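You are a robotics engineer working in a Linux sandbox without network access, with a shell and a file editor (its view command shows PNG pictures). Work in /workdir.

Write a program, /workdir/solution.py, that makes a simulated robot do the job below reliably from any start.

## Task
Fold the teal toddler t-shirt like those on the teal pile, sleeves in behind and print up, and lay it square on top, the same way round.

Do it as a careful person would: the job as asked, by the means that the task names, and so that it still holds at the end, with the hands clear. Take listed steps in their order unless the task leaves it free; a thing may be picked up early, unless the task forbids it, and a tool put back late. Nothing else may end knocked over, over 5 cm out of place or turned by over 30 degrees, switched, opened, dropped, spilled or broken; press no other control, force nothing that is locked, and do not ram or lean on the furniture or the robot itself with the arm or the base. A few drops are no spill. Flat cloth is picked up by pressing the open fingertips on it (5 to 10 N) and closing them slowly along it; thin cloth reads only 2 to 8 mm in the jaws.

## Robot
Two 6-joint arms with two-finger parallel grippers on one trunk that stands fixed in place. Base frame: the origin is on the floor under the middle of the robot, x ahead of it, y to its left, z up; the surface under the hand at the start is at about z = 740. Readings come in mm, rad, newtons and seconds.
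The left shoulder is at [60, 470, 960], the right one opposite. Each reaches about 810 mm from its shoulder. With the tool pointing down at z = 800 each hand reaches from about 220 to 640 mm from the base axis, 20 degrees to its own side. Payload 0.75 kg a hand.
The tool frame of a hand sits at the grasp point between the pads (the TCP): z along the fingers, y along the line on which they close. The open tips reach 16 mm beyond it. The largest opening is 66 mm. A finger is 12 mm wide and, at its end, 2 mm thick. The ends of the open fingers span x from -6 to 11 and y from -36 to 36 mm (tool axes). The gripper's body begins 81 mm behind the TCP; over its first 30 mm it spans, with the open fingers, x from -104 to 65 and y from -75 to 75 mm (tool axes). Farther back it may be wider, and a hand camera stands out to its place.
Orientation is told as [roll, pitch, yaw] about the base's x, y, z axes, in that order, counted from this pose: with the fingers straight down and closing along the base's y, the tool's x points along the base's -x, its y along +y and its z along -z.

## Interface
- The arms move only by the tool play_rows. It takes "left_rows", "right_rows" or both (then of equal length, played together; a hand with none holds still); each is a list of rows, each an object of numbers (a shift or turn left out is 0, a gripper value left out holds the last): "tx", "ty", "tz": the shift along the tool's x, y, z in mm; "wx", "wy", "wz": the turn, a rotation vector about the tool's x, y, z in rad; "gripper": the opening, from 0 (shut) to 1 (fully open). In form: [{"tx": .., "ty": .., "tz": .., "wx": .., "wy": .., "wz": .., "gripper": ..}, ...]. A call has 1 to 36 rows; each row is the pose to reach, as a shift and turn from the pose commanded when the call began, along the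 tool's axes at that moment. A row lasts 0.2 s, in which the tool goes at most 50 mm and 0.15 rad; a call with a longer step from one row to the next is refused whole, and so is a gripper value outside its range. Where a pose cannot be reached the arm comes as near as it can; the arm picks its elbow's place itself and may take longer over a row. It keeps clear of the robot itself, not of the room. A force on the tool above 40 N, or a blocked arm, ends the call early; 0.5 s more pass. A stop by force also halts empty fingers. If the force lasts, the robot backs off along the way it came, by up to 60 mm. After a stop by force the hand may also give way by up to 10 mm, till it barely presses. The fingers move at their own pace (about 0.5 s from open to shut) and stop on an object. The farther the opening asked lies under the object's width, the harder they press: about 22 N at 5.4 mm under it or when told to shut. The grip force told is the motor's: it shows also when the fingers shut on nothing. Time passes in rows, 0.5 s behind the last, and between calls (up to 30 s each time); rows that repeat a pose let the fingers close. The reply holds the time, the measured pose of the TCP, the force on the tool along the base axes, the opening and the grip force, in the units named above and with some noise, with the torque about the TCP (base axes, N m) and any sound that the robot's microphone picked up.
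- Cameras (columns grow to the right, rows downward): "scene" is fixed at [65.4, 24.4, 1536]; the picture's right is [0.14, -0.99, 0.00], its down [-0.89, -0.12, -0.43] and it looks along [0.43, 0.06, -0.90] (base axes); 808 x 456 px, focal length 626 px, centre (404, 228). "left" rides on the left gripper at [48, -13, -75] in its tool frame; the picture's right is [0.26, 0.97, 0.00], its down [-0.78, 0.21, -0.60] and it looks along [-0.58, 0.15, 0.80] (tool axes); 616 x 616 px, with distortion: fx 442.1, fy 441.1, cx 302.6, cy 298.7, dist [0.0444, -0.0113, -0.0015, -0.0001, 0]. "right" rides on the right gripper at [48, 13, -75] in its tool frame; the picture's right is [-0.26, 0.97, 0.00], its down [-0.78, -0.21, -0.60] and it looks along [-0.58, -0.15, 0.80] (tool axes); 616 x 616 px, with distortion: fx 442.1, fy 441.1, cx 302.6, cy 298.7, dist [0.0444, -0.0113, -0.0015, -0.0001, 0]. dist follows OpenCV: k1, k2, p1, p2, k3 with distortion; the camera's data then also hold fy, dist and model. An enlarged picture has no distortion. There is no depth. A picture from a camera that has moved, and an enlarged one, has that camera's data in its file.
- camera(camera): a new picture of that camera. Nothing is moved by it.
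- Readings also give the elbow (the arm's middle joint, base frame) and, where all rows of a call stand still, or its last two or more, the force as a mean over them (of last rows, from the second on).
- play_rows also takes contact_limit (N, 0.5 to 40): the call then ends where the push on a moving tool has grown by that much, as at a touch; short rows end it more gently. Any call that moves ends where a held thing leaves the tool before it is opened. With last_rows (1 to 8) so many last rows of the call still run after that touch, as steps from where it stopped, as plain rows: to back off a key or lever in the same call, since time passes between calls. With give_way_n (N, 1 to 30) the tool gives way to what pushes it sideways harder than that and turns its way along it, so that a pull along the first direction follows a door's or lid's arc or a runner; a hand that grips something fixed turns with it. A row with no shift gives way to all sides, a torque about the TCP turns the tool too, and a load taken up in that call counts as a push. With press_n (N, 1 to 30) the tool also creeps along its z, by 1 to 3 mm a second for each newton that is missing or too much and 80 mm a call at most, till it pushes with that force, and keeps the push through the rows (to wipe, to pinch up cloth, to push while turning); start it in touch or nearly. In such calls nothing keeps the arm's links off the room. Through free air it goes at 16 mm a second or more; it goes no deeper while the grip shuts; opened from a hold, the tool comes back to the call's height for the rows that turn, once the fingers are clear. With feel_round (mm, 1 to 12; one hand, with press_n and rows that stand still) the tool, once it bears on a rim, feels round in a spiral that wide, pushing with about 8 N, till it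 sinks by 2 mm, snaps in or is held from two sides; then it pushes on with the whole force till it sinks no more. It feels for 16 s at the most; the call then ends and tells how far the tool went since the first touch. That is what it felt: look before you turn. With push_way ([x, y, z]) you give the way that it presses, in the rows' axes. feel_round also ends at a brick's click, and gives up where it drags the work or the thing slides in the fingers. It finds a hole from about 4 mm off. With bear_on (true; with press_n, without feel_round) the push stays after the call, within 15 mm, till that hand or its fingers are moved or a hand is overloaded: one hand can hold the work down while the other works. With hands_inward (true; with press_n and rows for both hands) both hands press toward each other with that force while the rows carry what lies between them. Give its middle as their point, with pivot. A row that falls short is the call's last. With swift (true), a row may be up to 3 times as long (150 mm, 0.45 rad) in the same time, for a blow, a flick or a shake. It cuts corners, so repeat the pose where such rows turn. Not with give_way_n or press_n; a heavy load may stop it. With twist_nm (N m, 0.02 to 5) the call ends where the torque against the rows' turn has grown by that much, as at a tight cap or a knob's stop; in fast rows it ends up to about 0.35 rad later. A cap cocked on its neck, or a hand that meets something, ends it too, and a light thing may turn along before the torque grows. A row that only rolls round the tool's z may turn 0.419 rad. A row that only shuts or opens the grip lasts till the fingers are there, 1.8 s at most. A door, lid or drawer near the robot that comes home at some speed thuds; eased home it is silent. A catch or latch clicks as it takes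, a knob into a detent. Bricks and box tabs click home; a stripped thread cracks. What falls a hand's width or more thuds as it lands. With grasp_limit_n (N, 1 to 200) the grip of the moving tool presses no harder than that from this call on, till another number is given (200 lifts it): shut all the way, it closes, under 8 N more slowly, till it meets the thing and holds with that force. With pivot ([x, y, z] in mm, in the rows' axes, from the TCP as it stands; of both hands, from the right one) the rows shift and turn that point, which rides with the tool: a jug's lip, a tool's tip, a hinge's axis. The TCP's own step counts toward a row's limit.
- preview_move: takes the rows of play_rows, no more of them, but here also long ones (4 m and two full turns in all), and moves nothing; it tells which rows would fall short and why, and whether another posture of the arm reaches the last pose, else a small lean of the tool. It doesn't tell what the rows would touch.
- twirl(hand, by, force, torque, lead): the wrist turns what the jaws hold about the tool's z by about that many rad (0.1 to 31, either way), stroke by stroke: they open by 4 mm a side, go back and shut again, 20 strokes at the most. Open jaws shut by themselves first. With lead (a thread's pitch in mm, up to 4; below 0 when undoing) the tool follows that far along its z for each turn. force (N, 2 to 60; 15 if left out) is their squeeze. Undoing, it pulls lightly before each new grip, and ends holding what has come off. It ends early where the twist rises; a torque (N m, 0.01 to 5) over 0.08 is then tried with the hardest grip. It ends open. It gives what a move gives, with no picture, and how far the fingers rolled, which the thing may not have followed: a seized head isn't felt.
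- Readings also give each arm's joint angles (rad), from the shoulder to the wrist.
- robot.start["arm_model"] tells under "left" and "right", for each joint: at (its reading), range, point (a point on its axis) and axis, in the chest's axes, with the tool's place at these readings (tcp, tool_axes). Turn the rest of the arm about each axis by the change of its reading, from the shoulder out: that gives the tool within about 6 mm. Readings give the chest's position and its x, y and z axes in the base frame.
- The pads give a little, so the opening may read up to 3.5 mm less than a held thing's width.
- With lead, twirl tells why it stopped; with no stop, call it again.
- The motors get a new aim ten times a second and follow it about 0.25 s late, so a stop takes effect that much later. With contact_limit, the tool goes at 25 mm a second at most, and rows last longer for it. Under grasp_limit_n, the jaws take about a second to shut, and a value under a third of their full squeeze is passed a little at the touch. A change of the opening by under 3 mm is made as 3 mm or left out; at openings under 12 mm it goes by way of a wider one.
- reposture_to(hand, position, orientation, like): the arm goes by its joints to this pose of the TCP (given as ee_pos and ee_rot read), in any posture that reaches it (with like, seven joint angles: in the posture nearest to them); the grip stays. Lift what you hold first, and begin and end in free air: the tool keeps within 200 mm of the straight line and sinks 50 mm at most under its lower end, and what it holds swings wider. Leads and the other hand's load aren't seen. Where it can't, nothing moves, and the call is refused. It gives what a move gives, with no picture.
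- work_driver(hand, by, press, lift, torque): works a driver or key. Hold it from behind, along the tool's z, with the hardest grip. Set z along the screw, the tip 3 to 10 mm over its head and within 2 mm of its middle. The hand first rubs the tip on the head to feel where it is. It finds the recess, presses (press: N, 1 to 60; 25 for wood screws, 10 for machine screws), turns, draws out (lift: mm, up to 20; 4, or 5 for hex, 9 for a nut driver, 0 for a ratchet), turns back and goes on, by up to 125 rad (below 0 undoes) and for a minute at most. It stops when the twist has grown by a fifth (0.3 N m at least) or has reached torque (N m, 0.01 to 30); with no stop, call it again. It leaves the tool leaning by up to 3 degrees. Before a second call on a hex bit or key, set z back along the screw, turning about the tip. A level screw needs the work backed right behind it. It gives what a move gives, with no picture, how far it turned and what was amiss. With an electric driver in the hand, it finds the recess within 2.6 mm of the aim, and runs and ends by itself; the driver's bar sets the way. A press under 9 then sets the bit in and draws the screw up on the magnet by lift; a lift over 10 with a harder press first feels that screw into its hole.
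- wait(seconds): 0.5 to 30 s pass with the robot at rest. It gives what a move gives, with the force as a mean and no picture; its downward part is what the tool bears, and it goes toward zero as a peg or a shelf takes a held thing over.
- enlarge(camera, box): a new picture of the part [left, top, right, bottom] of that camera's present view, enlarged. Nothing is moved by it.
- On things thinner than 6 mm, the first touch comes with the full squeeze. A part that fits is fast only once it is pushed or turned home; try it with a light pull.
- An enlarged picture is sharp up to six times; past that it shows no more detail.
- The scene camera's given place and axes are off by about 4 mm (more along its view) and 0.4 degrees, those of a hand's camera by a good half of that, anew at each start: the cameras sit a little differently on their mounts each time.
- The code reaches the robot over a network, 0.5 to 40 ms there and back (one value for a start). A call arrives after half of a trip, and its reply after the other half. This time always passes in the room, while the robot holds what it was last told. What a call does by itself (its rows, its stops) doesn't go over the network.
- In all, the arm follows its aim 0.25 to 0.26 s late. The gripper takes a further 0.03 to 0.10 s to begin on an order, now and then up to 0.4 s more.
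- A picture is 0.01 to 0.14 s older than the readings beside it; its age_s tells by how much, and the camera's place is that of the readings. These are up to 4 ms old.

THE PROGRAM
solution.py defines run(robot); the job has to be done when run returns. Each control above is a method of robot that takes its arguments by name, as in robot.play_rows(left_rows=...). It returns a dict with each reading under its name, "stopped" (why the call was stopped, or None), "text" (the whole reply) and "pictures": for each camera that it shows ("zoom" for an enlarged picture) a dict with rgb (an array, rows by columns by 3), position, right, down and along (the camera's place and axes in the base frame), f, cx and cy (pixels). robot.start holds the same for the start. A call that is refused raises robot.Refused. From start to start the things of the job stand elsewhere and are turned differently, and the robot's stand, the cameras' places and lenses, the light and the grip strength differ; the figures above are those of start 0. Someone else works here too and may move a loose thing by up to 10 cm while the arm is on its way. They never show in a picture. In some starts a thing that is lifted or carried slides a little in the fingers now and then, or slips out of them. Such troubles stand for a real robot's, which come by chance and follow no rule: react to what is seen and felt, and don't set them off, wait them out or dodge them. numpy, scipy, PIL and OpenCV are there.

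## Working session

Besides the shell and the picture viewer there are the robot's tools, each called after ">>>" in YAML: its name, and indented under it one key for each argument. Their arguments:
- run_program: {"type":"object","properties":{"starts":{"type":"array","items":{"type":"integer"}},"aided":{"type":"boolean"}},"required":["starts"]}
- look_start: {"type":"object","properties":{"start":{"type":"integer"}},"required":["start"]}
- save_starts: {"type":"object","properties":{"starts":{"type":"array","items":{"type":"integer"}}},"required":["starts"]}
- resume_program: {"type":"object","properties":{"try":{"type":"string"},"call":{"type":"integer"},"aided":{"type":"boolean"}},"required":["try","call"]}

Start 0 reads:
clock: 0.0
left_ee_pos: [387.1, 221.3, 1028.4]
left_ee_rot: [0.006, 0.009, 0.0]
left_contact_force: [-0.2, -0.5, -0.3]
left_ft_torque: [0.01, 0.01, 0.0]
left_finger_gap: 65.9
left_gripper_force: 0.1
left_joint angles: [0.649, 0.185, 0.0, 1.438, 0.002, 1.529, 0.649]
left_elbow: [150.1, 401.2, 1244.2]
right_ee_pos: [340.6, -96.4, 978.4]
right_ee_rot: [-0.009, 0.007, 0.004]
right_contact_force: [0.1, -1.0, -0.2]
right_ft_torque: [-0.01, -0.02, -0.03]
right_finger_gap: 65.9
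right_gripper_force: 0.0
right_joint angles: [0.927, 0.4, 0.0, 1.29, 0.0, 1.464, 0.922]
right_elbow: [163.1, -332.8, 1213.1]
chest position: [0.0, 0.1, 959.9]
chest axes: [[1.0, 0.0004, 0.0], [-0.0004, 1.0, 0.0], [0.0, 0.0, 1.0]]
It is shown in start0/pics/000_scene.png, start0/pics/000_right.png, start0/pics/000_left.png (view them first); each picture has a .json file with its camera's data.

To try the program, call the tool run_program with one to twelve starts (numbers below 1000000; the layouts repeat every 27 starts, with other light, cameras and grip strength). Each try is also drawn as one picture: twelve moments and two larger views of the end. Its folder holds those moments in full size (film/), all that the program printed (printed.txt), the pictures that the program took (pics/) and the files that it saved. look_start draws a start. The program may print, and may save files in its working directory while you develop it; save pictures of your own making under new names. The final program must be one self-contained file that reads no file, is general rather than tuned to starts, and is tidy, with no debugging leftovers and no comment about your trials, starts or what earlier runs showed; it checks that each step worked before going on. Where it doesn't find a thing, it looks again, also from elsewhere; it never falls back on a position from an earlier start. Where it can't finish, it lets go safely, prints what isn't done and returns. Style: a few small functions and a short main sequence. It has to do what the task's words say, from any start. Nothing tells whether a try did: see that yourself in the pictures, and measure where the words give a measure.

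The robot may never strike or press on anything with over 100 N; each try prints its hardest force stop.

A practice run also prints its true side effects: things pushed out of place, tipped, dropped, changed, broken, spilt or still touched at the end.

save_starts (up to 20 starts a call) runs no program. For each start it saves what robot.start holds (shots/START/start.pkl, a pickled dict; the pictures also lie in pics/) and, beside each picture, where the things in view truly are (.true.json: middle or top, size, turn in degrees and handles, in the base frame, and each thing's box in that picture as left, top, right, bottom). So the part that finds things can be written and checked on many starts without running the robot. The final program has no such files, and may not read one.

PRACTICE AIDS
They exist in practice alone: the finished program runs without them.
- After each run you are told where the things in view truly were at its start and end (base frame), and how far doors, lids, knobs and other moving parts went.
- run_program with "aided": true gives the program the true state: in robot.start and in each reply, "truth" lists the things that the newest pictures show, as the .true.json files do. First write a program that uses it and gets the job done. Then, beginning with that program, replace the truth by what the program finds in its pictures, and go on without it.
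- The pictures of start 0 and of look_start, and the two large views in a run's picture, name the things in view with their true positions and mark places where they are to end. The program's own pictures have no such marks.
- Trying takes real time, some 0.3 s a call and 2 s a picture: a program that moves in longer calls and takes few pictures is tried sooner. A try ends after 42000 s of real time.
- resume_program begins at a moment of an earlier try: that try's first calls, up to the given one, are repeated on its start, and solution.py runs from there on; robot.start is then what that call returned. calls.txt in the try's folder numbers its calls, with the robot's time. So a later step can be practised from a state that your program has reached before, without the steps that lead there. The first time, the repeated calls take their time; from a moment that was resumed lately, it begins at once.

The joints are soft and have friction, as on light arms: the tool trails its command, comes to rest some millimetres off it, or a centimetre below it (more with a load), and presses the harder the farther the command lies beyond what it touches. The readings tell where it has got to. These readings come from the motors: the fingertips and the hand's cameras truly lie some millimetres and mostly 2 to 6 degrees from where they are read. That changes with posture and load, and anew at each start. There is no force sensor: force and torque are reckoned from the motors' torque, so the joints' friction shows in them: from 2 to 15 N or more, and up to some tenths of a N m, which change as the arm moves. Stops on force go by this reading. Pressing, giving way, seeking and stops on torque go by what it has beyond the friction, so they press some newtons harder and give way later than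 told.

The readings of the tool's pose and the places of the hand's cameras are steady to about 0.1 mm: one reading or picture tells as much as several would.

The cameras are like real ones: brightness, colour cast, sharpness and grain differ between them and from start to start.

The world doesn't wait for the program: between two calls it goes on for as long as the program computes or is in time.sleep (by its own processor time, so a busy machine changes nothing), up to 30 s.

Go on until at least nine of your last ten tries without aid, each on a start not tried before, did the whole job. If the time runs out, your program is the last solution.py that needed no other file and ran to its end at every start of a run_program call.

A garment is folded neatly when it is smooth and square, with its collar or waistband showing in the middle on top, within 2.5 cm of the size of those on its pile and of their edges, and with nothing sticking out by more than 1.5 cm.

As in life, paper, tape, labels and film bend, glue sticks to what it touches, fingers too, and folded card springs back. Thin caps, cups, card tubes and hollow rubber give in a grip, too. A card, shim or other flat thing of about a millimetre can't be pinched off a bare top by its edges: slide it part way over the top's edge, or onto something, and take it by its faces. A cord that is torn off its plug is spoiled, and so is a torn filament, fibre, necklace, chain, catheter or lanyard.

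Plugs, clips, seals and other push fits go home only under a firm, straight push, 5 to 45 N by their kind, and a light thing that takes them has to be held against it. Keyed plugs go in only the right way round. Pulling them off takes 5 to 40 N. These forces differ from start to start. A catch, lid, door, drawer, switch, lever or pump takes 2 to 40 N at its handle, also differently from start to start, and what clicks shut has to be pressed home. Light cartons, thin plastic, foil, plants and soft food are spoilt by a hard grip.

```bash
cd /workdir; ls -laR . | head -50; cat start0/pics/*.json; nproc; free -g; python3 -c "import cv2,scipy,numpy;print(cv2.__version__,scipy.__version__,numpy.__version__)"
```

```text
.:
total 16
drwxr-xr-x  4 agent agent 4096 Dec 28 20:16 .
drwxr-xr-x 22 root  root  4096 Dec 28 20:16 ..
drwxr-xr-x  2 agent agent 4096 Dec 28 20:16 pics
drwxr-xr-x  3 agent agent 4096 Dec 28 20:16 start0

./pics:
total 8
drwxr-xr-x 2 agent agent 4096 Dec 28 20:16 .
drwxr-xr-x 4 agent agent 4096 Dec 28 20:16 ..

./start0:
total 12
drwxr-xr-x 3 agent agent 4096 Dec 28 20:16 .
drwxr-xr-x 4 agent agent 4096 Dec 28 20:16 ..
drwxr-xr-x 2 agent agent 4096 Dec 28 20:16 pics

./start0/pics:
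total 1376
drwxr-xr-x 2 agent agent   4096 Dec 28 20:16 .
drwxr-xr-x 3 agent agent   4096 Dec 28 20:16 ..
-rw-r--r-- 1 agent agent    275 Jan  1  1970 000_left.json
-rw-r--r-- 1 agent agent 380871 Jan  1  1970 000_left.png
-rw-r--r-- 1 agent agent    275 Jan  1  1970 000_right.json
-rw-r--r-- 1 agent agent 458462 Jan  1  1970 000_right.png
-rw-r--r-- 1 agent agent    193 Jan  1  1970 000_scene.json
-rw-r--r-- 1 agent agent 545036 Jan  1  1970 000_scene.png
{"position": [341.5, 208.2, 1103.4], "right": [-0.2569, 0.9664, 0.007], "down": [0.7798, 0.2031, 0.5922], "along": [0.5708, 0.1576, -0.8058], "f": 442.1, "cx": 302.6, "cy": 298.7, "fy": 441.1, "dist": [0.0444, -0.0113, -0.0015, -0.0001, 0], "model": "radial", "age_s": 0.042}{"position": [292.8, -82.9, 1054.1], "right": [0.2508, 0.968, -0.0104], "down": [0.78, -0.1957, 0.5945], "along": [0.5734, -0.1572, -0.8041], "f": 442.1, "cx": 302.6, "cy": 298.7, "fy": 441.1, "dist": [0.0444, -0.0113, -0.0015, -0.0001, 0], "model": "radial", "age_s": 0.016}{"position": [65.4, 24.4, 1536.0], "right": [0.1375, -0.9905, 0.0], "down": [-0.8927, -0.124, -0.4333], "along": [0.4292, 0.0596, -0.9012], "f": 626.4, "cx": 404.0, "cy": 228.0, "age_s": 0.031}2
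               total        used        free      shared  buff/cache   available
Mem:               3           0           3           0           0           3
Swap:              0           0           0
4.12.0 1.16.1 2.3.5
```

View /workdir/start0/pics/000_scene.png

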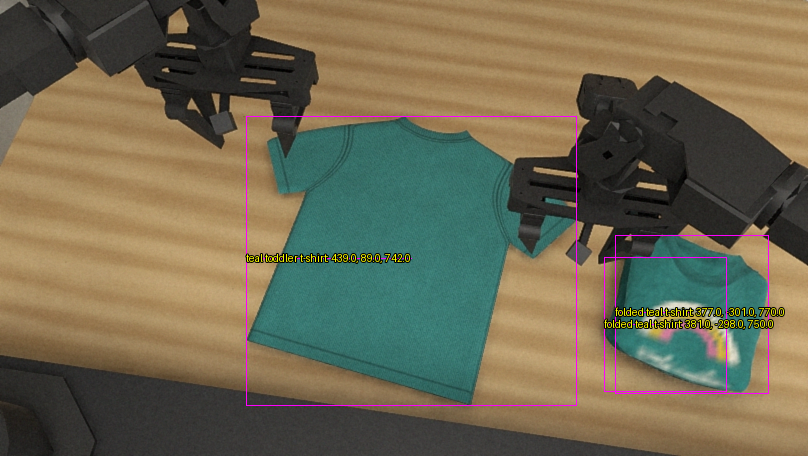

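View /workdir/start0/pics/000_right.png

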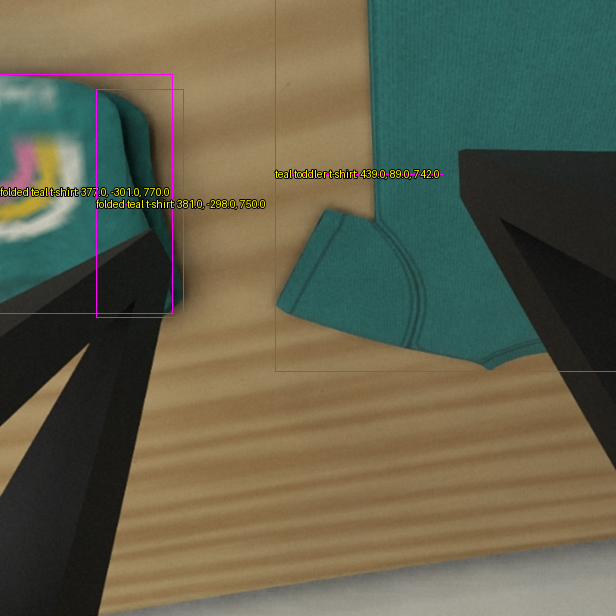

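View /workdir/start0/pics/000_left.png

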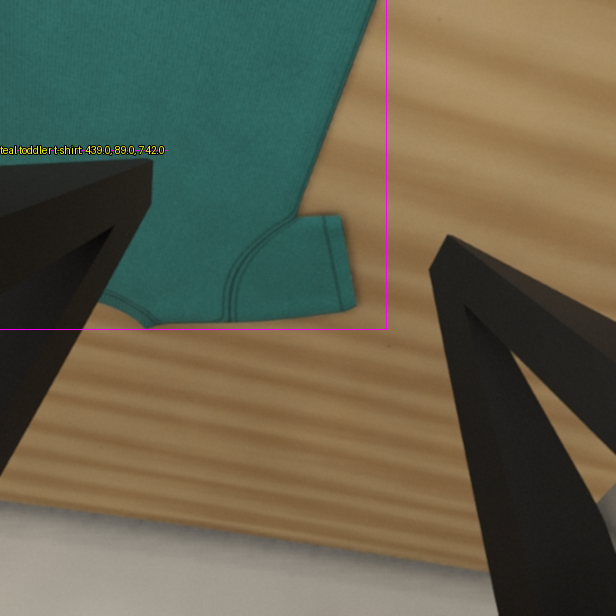

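>>> save_starts:
  starts: [0,1,2,3,4,5,6,7,8,9,10,11,12,13]

```text
shots/0: start.pkl, pics/000_scene.true.json, pics/000_right.true.json, pics/000_left.true.json
shots/1: start.pkl, pics/000_scene.true.json, pics/000_right.true.json, pics/000_left.true.json
shots/2: start.pkl, pics/000_scene.true.json, pics/000_right.true.json, pics/000_left.true.json
shots/3: start.pkl, pics/000_scene.true.json, pics/000_right.true.json, pics/000_left.true.json
shots/4: start.pkl, pics/000_scene.true.json, pics/000_right.true.json, pics/000_left.true.json
shots/5: start.pkl, pics/000_scene.true.json, pics/000_right.true.json, pics/000_left.true.json
shots/6: start.pkl, pics/000_scene.true.json, pics/000_right.true.json, pics/000_left.true.json
shots/7: start.pkl, pics/000_scene.true.json, pics/000_right.true.json, pics/000_left.true.json
shots/8: start.pkl, pics/000_scene.true.json, pics/000_right.true.json, pics/000_left.true.json
shots/9: start.pkl, pics/000_scene.true.json, pics/000_right.true.json, pics/000_left.true.json
shots/10: start.pkl, pics/000_scene.true.json, pics/000_right.true.json, pics/000_left.true.json
shots/11: start.pkl, pics/000_scene.true.json, pics/000_right.true.json, pics/000_left.true.json
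shots/12: start.pkl, pics/000_scene.true.json, pics/000_right.true.json, pics/000_left.true.json
shots/13: start.pkl, pics/000_scene.true.json, pics/000_right.true.json, pics/000_left.true.json
```

```bash
cd /workdir; ls shots/0/pics; cat shots/0/pics/000_scene.true.json; python3 -c "
import pickle
s=pickle.load(open('shots/0/start.pkl','rb'))
for k,v in s.items():
    if k=='pictures':
        for c,p in v.items(): print(c,{a:(b if a!='rgb' else b.shape) for a,b in p.items()})
    else: print(k,repr(v))
"
python3 -c "
import cv2,numpy as np
ims=[cv2.resize(cv2.imread(f'shots/{i}/pics/000_scene.png'),(606,342)) for i in range(12)]
cv2.imwrite('m.png',np.vstack([np.hstack(ims[i*3:i*3+3]) for i in range(4)]))
"

```

```text
000_left.json
000_left.png
000_left.true.json
000_right.json
000_right.png
000_right.true.json
000_scene.json
000_scene.png
000_scene.true.json
{"time_s": 0.0, "things": [{"name": "teal toddler t-shirt", "centre": [439.0, 89.0, 742.0], "corners": [[215.0, -33.0, 742.0], [508.0, -153.0, 743.0], [570.0, 303.0, 743.0], [256.0, 265.0, 743.0]], "top_z": 748.0, "own_corners": [[215.0, -33.0, 742.0], [256.0, 265.0, 743.0], [570.0, 303.0, 743.0], [508.0, -153.0, 743.0]], "lies_open": 1.0, "neck": [617.0, 64.0, 742.0], "box": [246, 116, 576, 405]}, {"name": "folded teal t-shirt", "centre": [377.0, -301.0, 770.0], "size": [180.0, 199.0, 20.0], "yaw": -104.0, "tilt": 0, "foot_top_z": [760.0, 781.0], "box": [615, 235, 768, 393]}, {"name": "folded teal t-shirt", "centre": [381.0, -298.0, 750.0], "size": [180.0, 199.0, 20.0], "yaw": -107.0, "tilt": 0, "foot_top_z": [737.0, 762.0], "box": [604, 257, 726, 391]}]}stopped None
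text 'clock: 0.0\nleft_ee_pos: [387.1, 221.3, 1028.4]\nleft_ee_rot: [0.006, 0.009, 0.0]\nleft_contact_force: [-0.2, -0.5, -0.3]\nleft_ft_torque: [0.01, 0.01, 0.0]\nleft_finger_gap: 65.9\nleft_gripper_force: 0.1\nleft_joint angles: [0.649, 0.185, 0.0, 1.438, 0.002, 1.529, 0.649]\nleft_elbow: [150.1, 401.2, 1244.2]\nright_ee_pos: [340.6, -96.4, 978.4]\nright_ee_rot: [-0.009, 0.007, 0.004]\nright_contact_force: [0.1, -1.0, -0.2]\nright_ft_torque: [-0.01, -0.02, -0.03]\nright_finger_gap: 65.9\nright_gripper_force: 0.0\nright_joint angles: [0.927, 0.4, 0.0, 1.29, 0.0, 1.464, 0.922]\nright_elbow: [163.1, -332.8, 1213.1]\nchest position: [0.0, 0.1, 959.9]\nchest axes: [[1.0, 0.0004, 0.0], [-0.0004, 1.0, 0.0], [0.0, 0.0, 1.0]]'
clock 0.0
left_ee_pos [387.1, 221.3, 1028.4]
left_ee_rot [0.006, 0.009, 0.0]
left_contact_force [-0.2, -0.5, -0.3]
left_ft_torque [0.01, 0.01, 0.0]
left_finger_gap 65.9
left_gripper_force 0.1
left_joint angles [0.649, 0.185, 0.0, 1.438, 0.002, 1.529, 0.649]
left_elbow [150.1, 401.2, 1244.2]
right_ee_pos [340.6, -96.4, 978.4]
right_ee_rot [-0.009, 0.007, 0.004]
right_contact_force [0.1, -1.0, -0.2]
right_ft_torque [-0.01, -0.02, -0.03]
right_finger_gap 65.9
right_gripper_force 0.0
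right_joint angles [0.927, 0.4, 0.0, 1.29, 0.0, 1.464, 0.922]
right_elbow [163.1, -332.8, 1213.1]
chest position [0.0, 0.1, 959.9]
chest axes [[1.0, 0.0004, 0.0], [-0.0004, 1.0, 0.0], [0.0, 0.0, 1.0]]
scene {'position': array([  65.4,   24.4, 1536. ]), 'right': array([ 0.1375, -0.9905,  0.    ]), 'down': array([-0.8927, -0.124 , -0.4333]), 'along': array([ 0.4292,  0.0596, -0.9012]), 'f': 626.4, 'cx': 404.0, 'cy': 228.0, 'age_s': 0.031, 'rgb': (456, 808, 3)}
right {'position': array([ 292.8,  -82.9, 1054.1]), 'right': array([ 0.2508,  0.968 , -0.0104]), 'down': array([ 0.78  , -0.1957,  0.5945]), 'along': array([ 0.5734, -0.1572, -0.8041]), 'f': 442.1, 'cx': 302.6, 'cy': 298.7, 'fy': 441.1, 'dist': array([ 0.0444, -0.0113, -0.0015, -0.0001,  0.    ]), 'model': 'radial', 'age_s': 0.016, 'rgb': (616, 616, 3)}
left {'position': array([ 341.5,  208.2, 1103.4]), 'right': array([-0.2569,  0.9664,  0.007 ]), 'down': array([0.7798, 0.2031, 0.5922]), 'along': array([ 0.5708,  0.1576, -0.8058]), 'f': 442.1, 'cx': 302.6, 'cy': 298.7, 'fy': 441.1, 'dist': array([ 0.0444, -0.0113, -0.0015, -0.0001,  0.    ]), 'model': 'radial', 'age_s': 0.042, 'rgb': (616, 616, 3)}
arm_model {'left': {'at': [0.64996, 0.18483, 0.0, 1.43867, 0.00122, 1.52943, 0.64856], 'range': [[-3.05433, 3.05433], [-1.81514, 1.22173], [0.0, 0.0], [0.03491, 3.10669], [-3.05433, 3.05433], [-1.8326, 2.19911], [-3.05433, 3.05433]], 'point': [[60.0, 470.0, -48.0], [60.0, 470.0, 0.0], [60.0, 470.0, 0.0], [150.5, 401.2, 284.0], [309.5, 280.4, 273.4], [389.0, 219.9, 268.2], [388.0, 220.6, 163.4]], 'axis': [[0.0, 0.0, -1.0], [0.6051, 0.7961, 0.0], [0.0, 0.0, 0.0], [0.6051, 0.7961, 0.0], [-0.795, 0.6043, 0.0526], [0.6051, 0.7962, -0.0012], [0.0097, -0.0059, 0.9999]], 'slides': [False, False, False, False, False, False, False],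 'tcp': [387.1, 221.1, 68.4], 'tool_axes': [[-1.0, 0.0004, 0.0089], [0.0004, 1.0, 0.0059], [-0.0089, 0.0059, -0.9999]]}, 'right': {'at': [0.92625, 0.39916, 0.0, 1.28945, 0.0007, 1.46485, 0.92188], 'range': [[-3.05433, 3.05433], [-1.81514, 1.22173], [0.0, 0.0], [0.03491, 3.10669], [-3.05433, 3.05433], [-1.8326, 2.19911], [-3.05433, 3.05433]], 'point': [[60.0, -470.0, -48.1], [60.0, -470.0, 0.0], [60.0, -470.0, 0.0], [163.0, -332.9, 253.3], [282.3, -174.2, 229.8], [342.0, -94.8, 218.1], [341.2, -95.7, 113.3]], 'axis': [[0.0, 0.0, 1.0], [-0.7994, 0.6008, 0.0], [0.0, 0.0, 0.0], [-0.7994, 0.6008, 0.0], [0.5966, 0.7939, -0.1174], [-0.7994, 0.6009, 0.0007], [-0.0077, -0.0089, -0.9999]], 'slides': [False, False, False, False, False, False, False], 'tcp': [340.5, -96.6, 18.3], 'tool_axes': [[-1.0, -0.0035, 0.0069], [-0.0036, 1.0, -0.0089], [-0.0069, -0.0089, -0.9999]]}}
```

View /workdir/m.png

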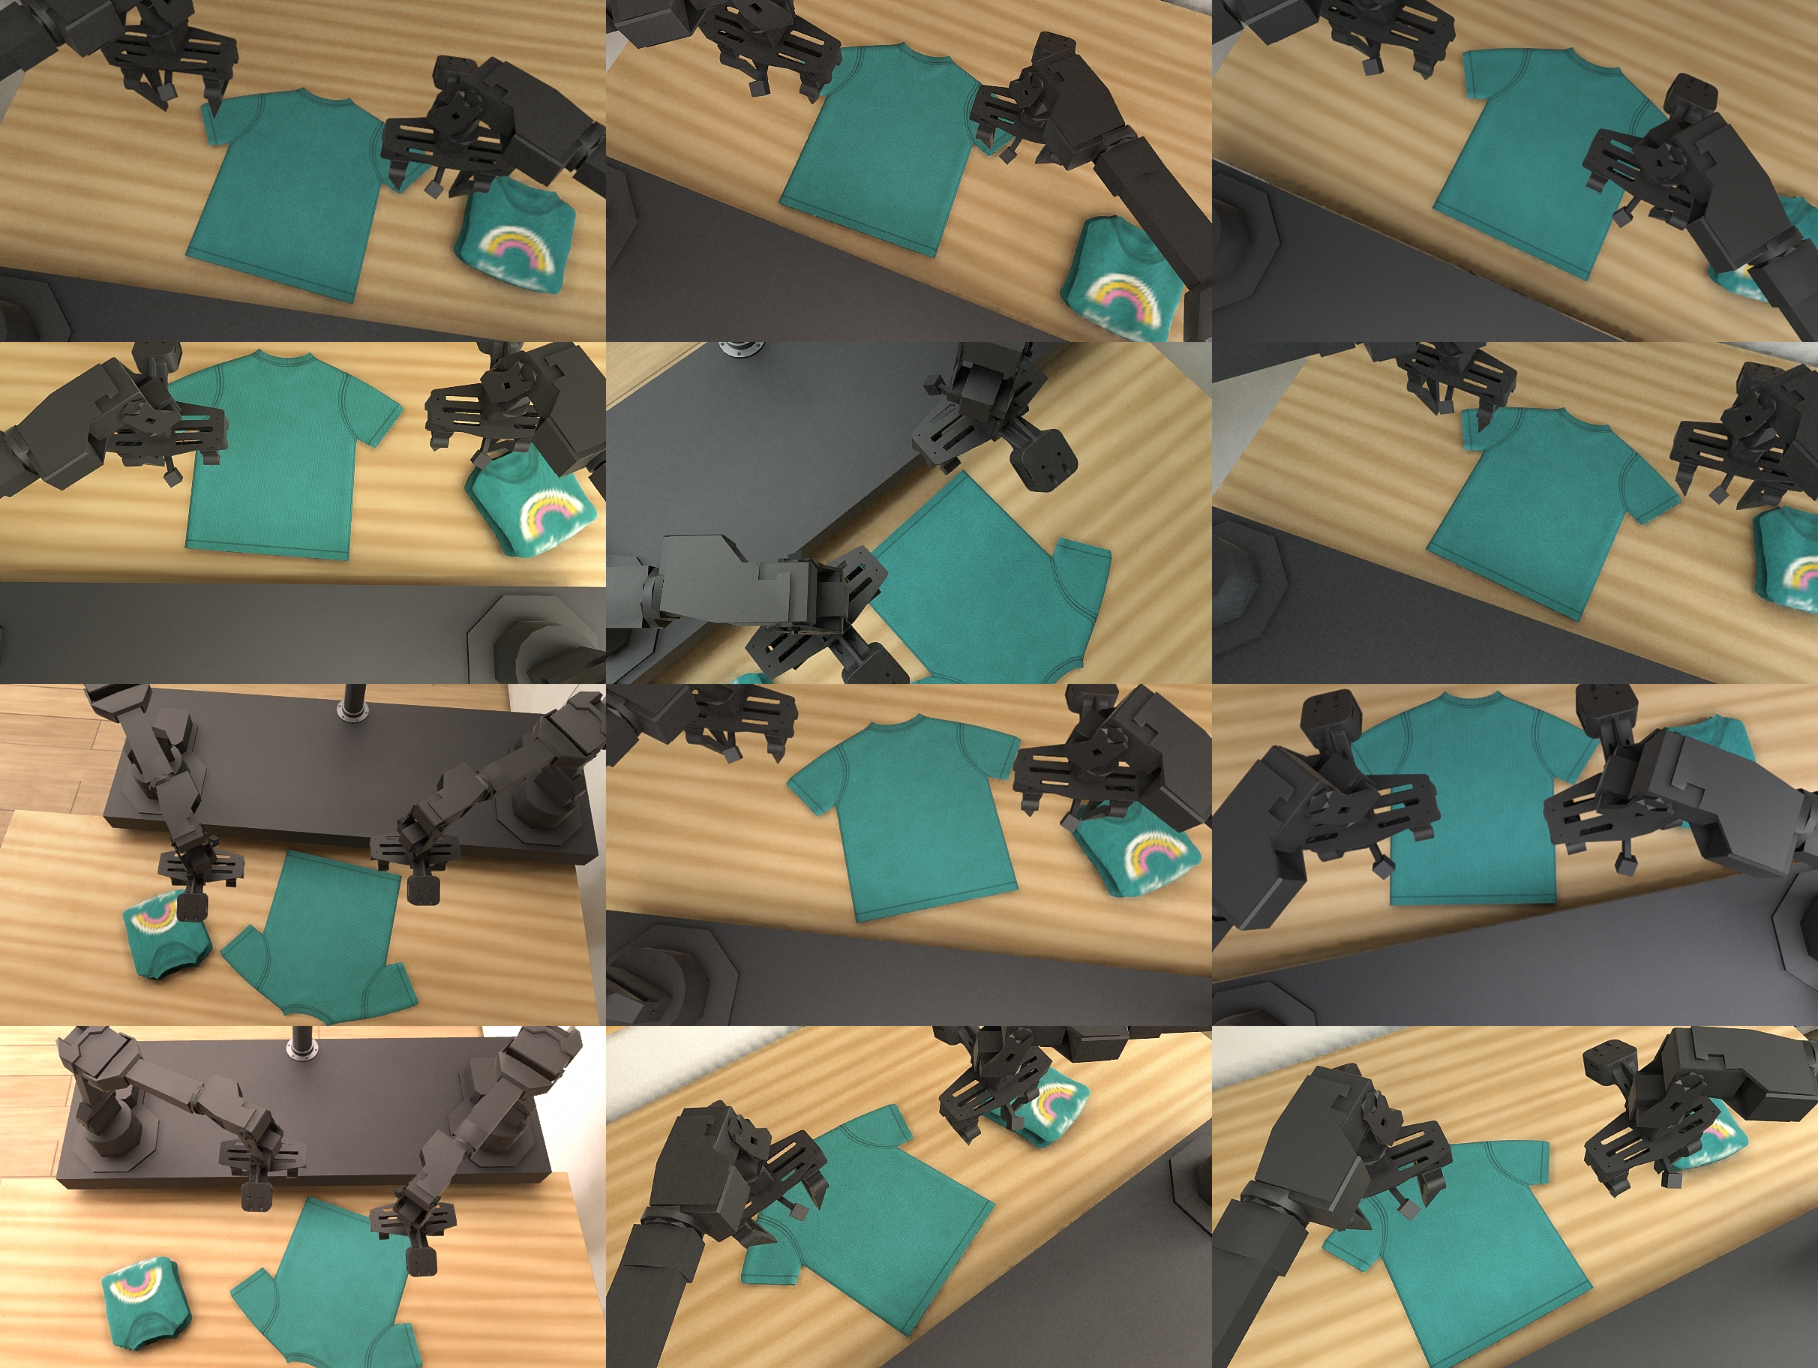

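```bash
cd /workdir; python3 -c "
import json,pickle,numpy as np
for i in range(14):
    T={}
    for c in ['scene','left','right']:
        for t in json.load(open(f'shots/{i}/pics/000_{c}.true.json'))['things']:
            T[(t['name'],tuple(t['centre']))]=t
    s=pickle.load(open(f'shots/{i}/start.pkl','rb'))
    p=s['pictures']['scene']
    print(i,'cam',p['position'],p['f'],p['rgb'].shape,s['pictures']['left']['rgb'].shape,'L',s['left_ee_pos'],'R',s['right_ee_pos'],s['chest position'],s['chest axes'][0])
    for k,t in T.items():
        if 'own_corners' in t:
            c=np.array(t['own_corners']);n=np.array(t['neck']);h=(c[0]+c[1])/2
            print('   shirt',t['centre'],t['own_corners'],t['neck'],'w',round(np.linalg.norm(c[0]-c[1])),'len',round(np.linalg.norm(n-h)),'yaw',round(np.degrees(np.arctan2(*(n-h)[1::-1]))),'span',round(np.linalg.norm(c[2]-c[3])))
        else: print('   ',t['name'],t['centre'],t.get('size'),t.get('yaw'),t.get('foot_top_z'))
"

```

```text
0 cam [  65.4   24.4 1536. ] 626.4 (456, 808, 3) (616, 616, 3) L [387.1, 221.3, 1028.4] R [340.6, -96.4, 978.4] [0.0, 0.1, 959.9] [1.0, 0.0004, 0.0]
   shirt [439.0, 89.0, 742.0] [[215.0, -33.0, 742.0], [256.0, 265.0, 743.0], [570.0, 303.0, 743.0], [508.0, -153.0, 743.0]] [617.0, 64.0, 742.0] w 301 len 385 yaw -8 span 460
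    folded teal t-shirt [377.0, -301.0, 770.0] [180.0, 199.0, 20.0] -104.0 [760.0, 781.0]
    folded teal t-shirt [381.0, -298.0, 750.0] [180.0, 199.0, 20.0] -107.0 [737.0, 762.0]
1 cam [  97.7  -89.2 1573.1] 626.4 (456, 808, 3) (616, 616, 3) L [319.7, 152.4, 1055.6] R [391.5, -146.2, 946.1] [-0.2, 0.1, 960.0] [1.0, 0.0, 0.0]
   shirt [433.0, 64.0, 742.0] [[233.0, -93.0, 742.0], [223.0, 208.0, 743.0], [526.0, 298.0, 743.0], [542.0, -162.0, 743.0]] [613.0, 70.0, 742.0] w 301 len 385 yaw 2 span 460
    folded teal t-shirt [320.0, -409.0, 770.0] [180.0, 199.0, 20.0] -94.0 [760.0, 781.0]
    folded teal t-shirt [325.0, -404.0, 750.0] [180.0, 199.0, 20.0] -96.0 [737.0, 762.0]
2 cam [ 179.5    6.7 1571.8] 626.4 (456, 808, 3) (616, 616, 3) L [377.8, 244.3, 1049.2] R [344.7, -80.7, 995.7] [0.0, -0.0, 959.8] [1.0, 0.0, 0.0]
   shirt [454.0, 43.0, 742.0] [[244.0, -101.0, 742.0], [254.0, 200.0, 743.0], [562.0, 270.0, 743.0], [548.0, -190.0, 743.0]] [634.0, 37.0, 742.0] w 301 len 385 yaw -2 span 460
    folded teal t-shirt [424.0, -363.0, 770.0] [180.0, 199.0, 20.0] -79.0 [760.0, 781.0]
    folded teal t-shirt [429.0, -354.0, 750.0] [180.0, 199.0, 20.0] -82.0 [737.0, 762.0]
3 cam [ 178.4 -105.  1600. ] 626.4 (456, 808, 3) (616, 616, 3) L [349.6, 57.0, 983.4] R [368.6, -320.3, 994.3] [-0.1, 0.1, 959.9] [1.0, 0.0, 0.0]
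   shirt [435.0, -54.0, 742.0] [[220.0, -191.0, 742.0], [241.0, 110.0, 742.0], [551.0, 168.0, 743.0], [520.0, -291.0, 743.0]] [614.0, -67.0, 742.0] w 302 len 384 yaw -4 span 460
    folded teal t-shirt [339.0, -520.0, 770.0] [180.0, 199.0, 20.0] -61.0 [760.0, 781.0]
    folded teal t-shirt [339.0, -513.0, 750.0] [180.0, 199.0, 20.0] -63.0 [737.0, 762.0]
4 cam [ 391.   -99.1 1595.5] 626.4 (456, 808, 3) (616, 616, 3) L [273.1, 98.2, 1066.0] R [315.2, -161.1, 1032.9] [0.0, -0.0, 960.2] [1.0, 0.0, 0.0]
   shirt [442.0, 28.0, 742.0] [[244.0, -132.0, 742.0], [230.0, 169.0, 743.0], [532.0, 263.0, 743.0], [554.0, -197.0, 743.0]] [622.0, 37.0, 742.0] w 301 len 385 yaw 3 span 461
    folded teal t-shirt [357.0, -430.0, 770.0] [180.0, 199.0, 20.0] -92.0 [760.0, 781.0]
    folded teal t-shirt [363.0, -425.0, 750.0] [180.0, 199.0, 20.0] -95.0 [737.0, 762.0]
5 cam [  20.   -28.9 1551.2] 626.4 (456, 808, 3) (616, 616, 3) L [379.1, 177.5, 1001.9] R [376.4, -181.4, 996.6] [-0.1, -0.0, 959.9] [1.0, 0.0, 0.0]
   shirt [438.0, 49.0, 742.0] [[217.0, -77.0, 742.0], [251.0, 222.0, 742.0], [564.0, 267.0, 743.0], [512.0, -191.0, 743.0]] [617.0, 29.0, 742.0] w 301 len 385 yaw -6 span 461
    folded teal t-shirt [454.0, -430.0, 770.0] [180.0, 199.0, 20.0] -81.0 [760.0, 781.0]
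    folded teal t-shirt [459.0, -420.0, 750.0] [180.0, 199.0, 20.0] -84.0 [737.0, 762.0]
6 cam [ 684.9  -46.2 1859.4] 626.4 (456, 808, 3) (616, 616, 3) L [336.2, 110.7, 1033.9] R [383.1, -266.2, 993.3] [-0.0, -0.1, 960.0] [1.0, 0.0, 0.0]
   shirt [413.0, -26.0, 742.0] [[187.0, -142.0, 742.0], [234.0, 155.0, 742.0], [549.0, 186.0, 743.0], [477.0, -269.0, 743.0]] [591.0, -54.0, 742.0] w 301 len 385 yaw -9 span 461
    folded teal t-shirt [439.0, -407.0, 770.0] [180.0, 199.0, 20.0] -62.0 [760.0, 781.0]
    folded teal t-shirt [440.0, -399.0, 750.0] [180.0, 199.0, 20.0] -64.0 [737.0, 762.0]
7 cam [  91.3  107.9 1583.1] 626.4 (456, 808, 3) (616, 616, 3) L [389.9, 352.0, 1015.4] R [348.8, -60.8, 1021.4] [0.0, 0.1, 960.1] [1.0, 0.0, 0.0]
   shirt [454.0, 134.0, 742.0] [[307.0, -72.0, 742.0], [213.0, 214.0, 743.0], [479.0, 385.0, 743.0], [622.0, -53.0, 743.0]] [626.0, 190.0, 742.0] w 301 len 385 yaw 18 span 461
    folded teal t-shirt [421.0, -275.0, 770.0] [180.0, 199.0, 20.0] -58.0 [760.0, 781.0]
    folded teal t-shirt [421.0, -270.0, 750.0] [180.0, 199.0, 20.0] -61.0 [737.0, 762.0]
8 cam [ 211.2   26.9 1591.9] 626.4 (456, 808, 3) (616, 616, 3) L [319.3, 153.7, 1059.3] R [274.1, -94.4, 1072.6] [0.0, 0.0, 960.0] [1.0, 0.0, 0.0]
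   shirt [420.0, 64.0, 742.0] [[191.0, -46.0, 742.0], [246.0, 250.0, 742.0], [561.0, 272.0, 743.0], [477.0, -181.0, 743.0]] [597.0, 31.0, 742.0] w 301 len 385 yaw -11 span 461
    folded teal t-shirt [368.0, -359.0, 770.0] [180.0, 199.0, 20.0] -86.0 [760.0, 781.0]
    folded teal t-shirt [374.0, -353.0, 750.0] [180.0, 199.0, 20.0] -89.0 [737.0, 762.0]
9 cam [ 666.9  -11.9 1869.6] 626.4 (456, 808, 3) (616, 616, 3) L [371.6, 192.6, 986.6] R [281.0, -71.8, 1053.4] [0.1, -0.1, 960.1] [1.0, 0.0, 0.0]
   shirt [438.0, 72.0, 742.0] [[192.0, 8.0, 742.0], [303.0, 288.0, 742.0], [617.0, 249.0, 743.0], [448.0, -179.0, 743.0]] [606.0, 6.0, 742.0] w 301 len 386 yaw -22 span 460
10 cam [  83.5  198.8 1548.4] 626.4 (456, 808, 3) (616, 616, 3) L [376.3, 181.8, 1004.3] R [332.4, -120.6, 1011.6] [-0.1, -0.1, 959.8] [1.0, 0.0, 0.0]
   shirt [444.0, 47.0, 742.0] [[303.0, -165.0, 742.0], [201.0, 118.0, 742.0], [461.0, 298.0, 743.0], [618.0, -135.0, 743.0]] [614.0, 108.0, 742.0] w 301 len 385 yaw 20 span 461
    folded teal t-shirt [440.0, -383.0, 770.0] [180.0, 199.0, 20.0] -74.0 [760.0, 781.0]
    folded teal t-shirt [443.0, -372.0, 750.0] [180.0, 199.0, 20.0] -76.0 [737.0, 762.0]
11 cam [  80.9  184.9 1535.7] 626.4 (456, 808, 3) (616, 616, 3) L [363.2, 208.0, 1046.0] R [279.4, -78.1, 1034.5] [0.1, -0.2, 960.0] [1.0, 0.0, 0.0]
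   shirt [437.0, 115.0, 742.0] [[239.0, -45.0, 742.0], [225.0, 256.0, 742.0], [527.0, 350.0, 743.0], [549.0, -110.0, 743.0]] [617.0, 124.0, 742.0] w 301 len 385 yaw 3 span 461
    folded teal t-shirt [446.0, -387.0, 770.0] [180.0, 199.0, 20.0] -96.0 [760.0, 781.0]
    folded teal t-shirt [451.0, -383.0, 750.0] [180.0, 199.0, 20.0] -99.0 [737.0, 762.0]
12 cam [ 393.7  -52.7 1578.1] 626.4 (456, 808, 3) (616, 616, 3) L [340.7, 95.8, 983.5] R [369.4, -195.7, 1006.9] [0.0, -0.0, 959.9] [1.0, 0.0, 0.0]
   shirt [415.0, -52.0, 742.0] [[242.0, -239.0, 742.0], [185.0, 57.0, 742.0], [470.0, 193.0, 743.0], [558.0, -259.0, 743.0]] [591.0, -18.0, 742.0] w 301 len 384 yaw 11 span 460
    folded teal t-shirt [394.0, -474.0, 770.0] [180.0, 199.0, 20.0] -93.0 [760.0, 781.0]
    folded teal t-shirt [399.0, -470.0, 750.0] [180.0, 199.0, 20.0] -95.0 [737.0, 762.0]
13 cam [ 140.8 -196.4 1549.9] 626.4 (456, 808, 3) (616, 616, 3) L [399.3, 225.7, 979.0] R [379.5, -176.5, 997.1] [0.0, -0.1, 959.8] [1.0, 0.0, 0.0]
   shirt [460.0, 15.0, 742.0] [[256.0, -137.0, 742.0], [254.0, 164.0, 742.0], [559.0, 246.0, 743.0], [562.0, -214.0, 743.0]] [640.0, 16.0, 742.0] w 301 len 385 yaw 0 span 460
    folded teal t-shirt [333.0, -415.0, 770.0] [180.0, 199.0, 20.0] -75.0 [760.0, 781.0]
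    folded teal t-shirt [336.0, -405.0, 750.0] [180.0, 199.0, 20.0] -77.0 [737.0, 762.0]
```

>>> look_start:
  start: 6

```text
clock: 0.0
left_ee_pos: [336.2, 110.7, 1033.9]
left_ee_rot: [0.011, 0.007, 0.0]
left_contact_force: [0.1, 1.1, 0.1]
left_ft_torque: [0.03, -0.05, -0.02]
left_finger_gap: 66.0
left_gripper_force: 0.1
left_joint angles: [0.915, 0.339, 0.0, 1.196, 0.0, 1.62, 0.913]
left_elbow: [154.9, 346.0, 1222.9]
right_ee_pos: [383.1, -266.2, 993.3]
right_ee_rot: [-0.007, 0.009, 0.002]
right_contact_force: [1.0, -0.2, 0.6]
right_ft_torque: [-0.01, -0.05, -0.06]
right_finger_gap: 66.0
right_gripper_force: 0.0
right_joint angles: [0.562, 0.103, 0.0, 1.665, 0.0, 1.384, 0.56]
right_elbow: [136.0, -422.0, 1251.9]
chest position: [-0.0, -0.1, 960.0]
chest axes: [[1.0, 0.0, 0.0], [0.0, 1.0, 0.0], [0.0, 0.0, 1.0]]
pictures: runs/002_start6/pics/000_scene.png, runs/002_start6/pics/000_right.png, runs/002_start6/pics/000_left.png
```

View /workdir/runs/002_start6/pics/000_scene.png

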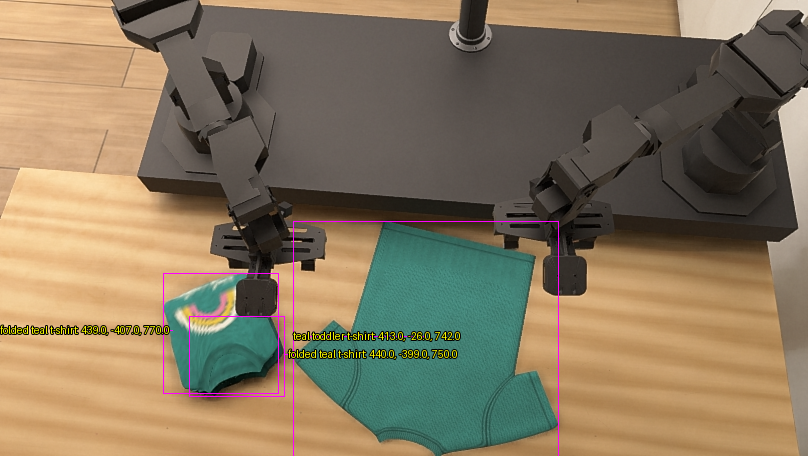

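```bash
cd /workdir; ls -R runs pics | head -40; cat runs/002_start6/pics/000_scene.json; python3 -c "
import cv2,numpy as np
a=cv2.imread('shots/9/pics/000_scene.png')[280:456,100:300]
b=cv2.imread('shots/0/pics/000_scene.png')[225:401,590:790]
cv2.imwrite('m.png',cv2.resize(np.hstack([a,b]),None,fx=4,fy=4,interpolation=cv2.INTER_CUBIC))
"
```

```text
pics:

runs:
002_start6

runs/002_start6:
pics

runs/002_start6/pics:
000_left.json
000_left.png
000_right.json
000_right.png
000_scene.json
000_scene.png
{"position": [684.9, -46.2, 1859.4], "right": [-0.0906, 0.9959, 0.0], "down": [0.9104, 0.0828, -0.4052], "along": [-0.4036, -0.0367, -0.9142], "f": 626.4, "cx": 404.0, "cy": 228.0, "age_s": 0.113}
```

View /workdir/m.png

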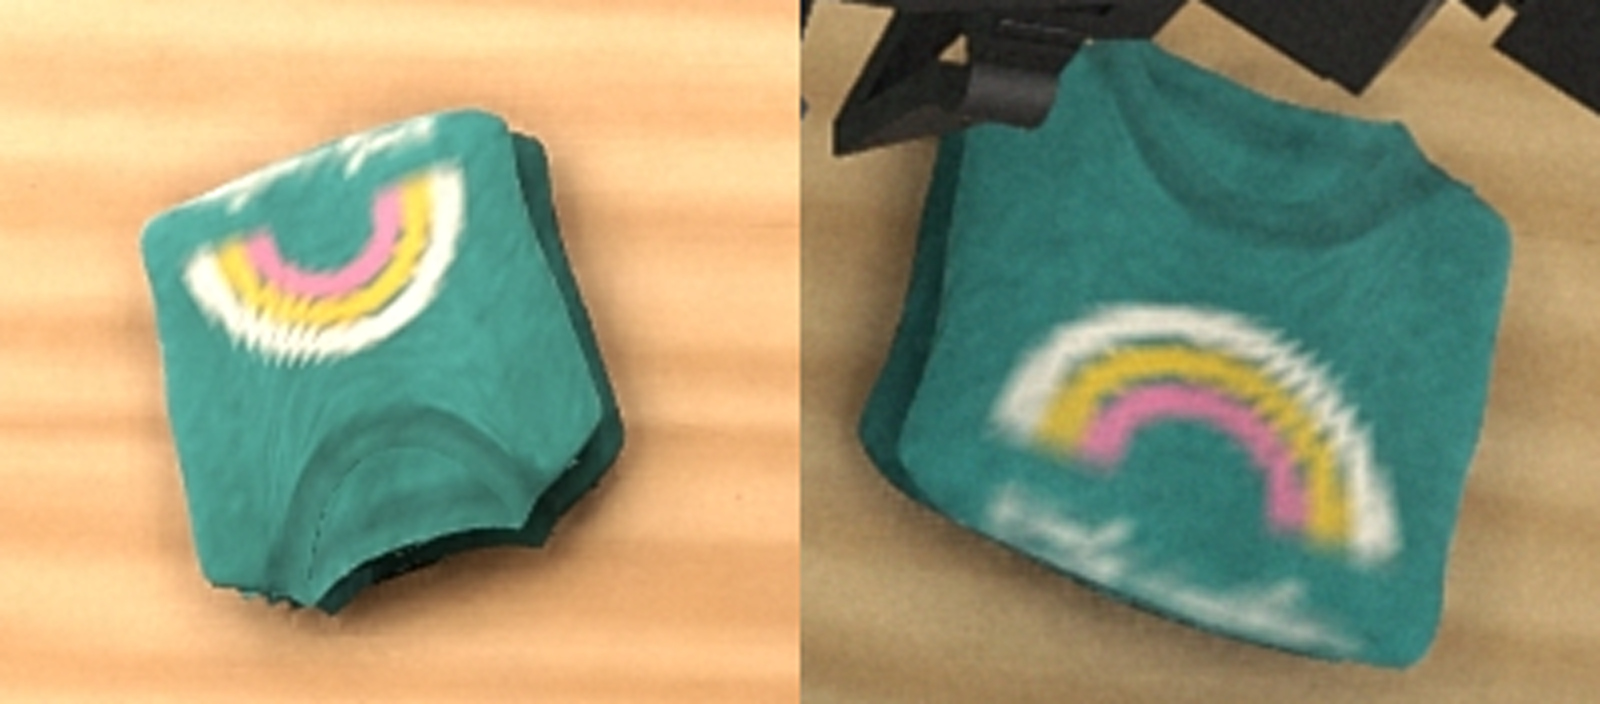

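```bash
cd /workdir; mkdir -p dev; cat > lib.py <<'EOF'
import numpy as np, cv2, time
from scipy.spatial.transform import Rotation as Rot, Slerp
R0=np.diag([-1.,1,-1])
TABLE=740.
def rot_of(rpy): return Rot.from_euler('xyz',rpy).as_matrix()@R0
def pose(yaw=0,tilt=0,roll=0):
    """yaw about z; tilt>0: fingers point toward the yaw direction; roll about yaw direction (deg)"""
    return (Rot.from_euler('z',yaw,degrees=True)*Rot.from_euler('y',-tilt,degrees=True)*Rot.from_euler('x',roll,degrees=True)).as_matrix()@R0
class Bot:
    def __init__(s,robot,verbose=True):
        s.r=robot; s.last=robot.start; s.v=verbose
        s.p={};s.R={};s.g={}
        for h in('left','right'):
            s.sync(h); s.g[h]=min(1,s.last[h+'_finger_gap']/66)
    def pos(s,h): return np.array(s.last[h+'_ee_pos'])
    def rot(s,h): return rot_of(s.last[h+'_ee_rot'])
    def sync(s,h): s.p[h]=s.pos(h); s.R[h]=s.rot(h)
    def show(s,tag,hs=('left','right')):
        l=s.last
        for h in hs:
            print(f"{tag} t={l['clock']:.1f} {h} cmd={np.round(s.p[h],1)} pos={l[h+'_ee_pos']} rot={l[h+'_ee_rot']} F={l[h+'_contact_force']} gap={l[h+'_finger_gap']} gf={l[h+'_gripper_force']} stop={l['stopped']}")
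    def rows(s,h,path):
        out=[]
        for p,R,g in path:
            t=s.R[h].T@(p-s.p[h]); w=Rot.from_matrix(s.R[h].T@R).as_rotvec()
            out.append(dict(tx=float(t[0]),ty=float(t[1]),tz=float(t[2]),wx=float(w[0]),wy=float(w[1]),wz=float(w[2]),gripper=float(np.clip(g,0,1))))
        return out
    def play(s,paths,tag='',**kw):
        n=max(len(p) for p in paths.values())
        paths={h:list(p)+[p[-1]]*(n-len(p)) for h,p in paths.items()}
        k=int(np.ceil(n/36)); m=int(np.ceil(n/k))
        for i in range(0,n,m):
            s.last=s.r.play_rows(**{h+'_rows':s.rows(h,p[i:i+m]) for h,p in paths.items()},**kw)
            for h,p in paths.items(): s.p[h],s.R[h],s.g[h]=p[min(n,i+m)-1]
            if s.last['stopped']:
                for h in paths: s.sync(h)
                break
        if s.v: s.show(tag,list(paths))
        return s.last
    def go(s,goals,step=40,tag='',wstep=0.13,**kw):
        """goals: hand -> list of (p,R,g) waypoints (None keeps); hands are kept in step waypoint by waypoint"""
        goals={h:(w if isinstance(w,list) else [w]) for h,w in goals.items()}
        cur={h:(s.p[h],s.R[h],s.g[h]) for h in goals}; paths={h:[] for h in goals}
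        for k in range(max(len(w) for w in goals.values())):
            nxt={};n=1
            for h,w in goals.items():
                q=w[min(k,len(w)-1)]
                nxt[h]=tuple(c if v is None else (np.array(v,float) if i<2 else v) for i,(v,c) in enumerate(zip(q,cur[h])))
                n=max(n,np.ceil(np.linalg.norm(nxt[h][0]-cur[h][0])/step),np.ceil(Rot.from_matrix(cur[h][1].T@nxt[h][1]).magnitude()/wstep))
            n=int(n)
            for h in goals:
                a,b=cur[h],nxt[h]; w=Rot.from_matrix(a[1].T@b[1]).as_rotvec()
                for i in range(1,n+1):
                    u=i/n; paths[h].append((a[0]+u*(b[0]-a[0]),a[1]@Rot.from_rotvec(u*w).as_matrix(),a[2]+u*(b[2]-a[2])))
            cur=nxt
        return s.play(paths,tag,**kw)
    def snap(s,cam='scene',name=None):
        r=s.r.camera(camera=cam); pic=r['pictures'][cam]
        if name: cv2.imwrite(name+'.png',pic['rgb'][:,:,::-1])
        if 'truth' in r: print('truth',[t for t in r['truth'] if 'toddler' in str(t)] if isinstance(r['truth'],list) else r['truth'])
        return pic
EOF
cat > solution.py <<'EOF'
import os,sys
def run(robot):
    print(os.getcwd(),os.listdir('.'),sys.path, __file__ if '__file__' in globals() else None)
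    from lib import Bot,pose,np,time
    b=Bot(robot)
    print(robot.start['truth'])
    t=time.time()
    r=b.go({'left':([330,480,950],pose(0),1),'right':([330,-560,980],pose(0),1)},tag='park')
    print(r['text'],list(r.keys()),list(r.get('pictures',{}).keys()),time.time()-t)
    b.snap('scene','s0')
    R=pose(0)
    b.go({'left':([520,255,800],R,1)},tag='above')
    r=b.go({'left':([520,255,745],R,1)},tag='down',step=10,contact_limit=6)
    print(r['text'])
    b.snap('left','l0')
    p=b.p['left']
    r=b.play({'left':[(p,b.R['left'],1)]*4+[(p,b.R['left'],g) for g in np.linspace(1,0,12)]+[(p,b.R['left'],0)]*2},tag='pinch',press_n=7)
    print(r['text'])
    b.sync('left')
    b.snap('left','l1')
    b.go({'left':([520,235,830],R,0)},tag='lift',step=15)
    b.snap('left','l2');b.snap('scene','s1')
    b.go({'left':[([500,150,840],R,0),([490,60,775],R,0)]},tag='over',step=15)
    b.snap('left','l3');b.snap('scene','s2')
    b.go({'left':[(None,R,0.5),(None,R,0.5),([490,60,850],R,0.5)]},tag='rel',step=15)
    r=b.go({'left':([330,480,950],pose(0),1)},tag='park')
    b.snap('scene','s3')
    print(time.time()-t)
EOF
```

```text
(no output)
```

>>> run_program:
  starts: [0]
  aided: true

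```text
start 0: the program crashed; ended at 0 s after 0 calls; force stops 0; side effects: none; picture: runs/003_start0/film.png
truly, at the start (base frame, mm): teal toddler t-shirt middle [439.0, 89.0, 742.0], its own corners (two of the hem, then the upper outer ends) [[215.0, -33.0, 742.0], [256.0, 265.0, 743.0], [570.0, 303.0, 743.0], [508.0, -153.0, 743.0]], the middle of its top edge [617.0, 64.0, 742.0], 100% lying open; folded teal t-shirt middle [377.0, -301.0, 770.0], turned -104.0 degrees; folded teal t-shirt middle [381.0, -298.0, 750.0], turned -107.0 degrees
truly, at the end (base frame, mm): teal toddler t-shirt middle [439.0, 89.0, 742.0], its own corners (two of the hem, then the upper outer ends) [[215.0, -33.0, 742.0], [256.0, 265.0, 743.0], [570.0, 303.0, 743.0], [508.0, -153.0, 743.0]], the middle of its top edge [617.0, 64.0, 742.0], 100% lying open; folded teal t-shirt middle [377.0, -301.0, 770.0], turned -104.0 degrees; folded teal t-shirt middle [381.0, -298.0, 750.0], turned -107.0 degrees
Traceback (most recent call last):
  File "solution.py", line 4, in run
    from lib import Bot,pose,np,time
ModuleNotFoundError: No module named 'lib'
```

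```bash
cd /workdir; mv lib.py dev/lib.py; cat > dev/e1.py <<'EOF'
def run(robot):
    b=Bot(robot)
    print(robot.start['truth'])
    t=time.time()
    r=b.go({'left':([330,480,950],pose(0),1),'right':([330,-560,980],pose(0),1)},tag='park')
    print(r['text'],list(r.keys()),list(r.get('pictures',{}).keys()),time.time()-t)
    b.snap('scene','s0')
    R=pose(0)
    b.go({'left':([520,255,800],R,1)},tag='above')
    r=b.go({'left':([520,255,745],R,1)},tag='down',step=10,contact_limit=6)
    print(r['text'])
    b.snap('left','l0')
    p=b.p['left']
    r=b.play({'left':[(p,b.R['left'],1)]*4+[(p,b.R['left'],g) for g in np.linspace(1,0,12)]+[(p,b.R['left'],0)]*2},tag='pinch',press_n=7)
    print(r['text'])
    b.sync('left')
    b.snap('left','l1')
    b.go({'left':([520,235,830],R,0)},tag='lift',step=15)
    b.snap('left','l2');b.snap('scene','s1')
    b.go({'left':[([500,150,840],R,0),([490,60,775],R,0)]},tag='over',step=15)
    b.snap('left','l3');b.snap('scene','s2')
    b.go({'left':[(None,R,0.5),(None,R,0.5),([490,60,850],R,0.5)]},tag='rel',step=15)
    r=b.go({'left':([330,480,950],pose(0),1)},tag='park')
    b.snap('scene','s3')
    print(time.time()-t)
EOF
cat dev/lib.py dev/e1.py > solution.py
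```

```text
(no output)
```

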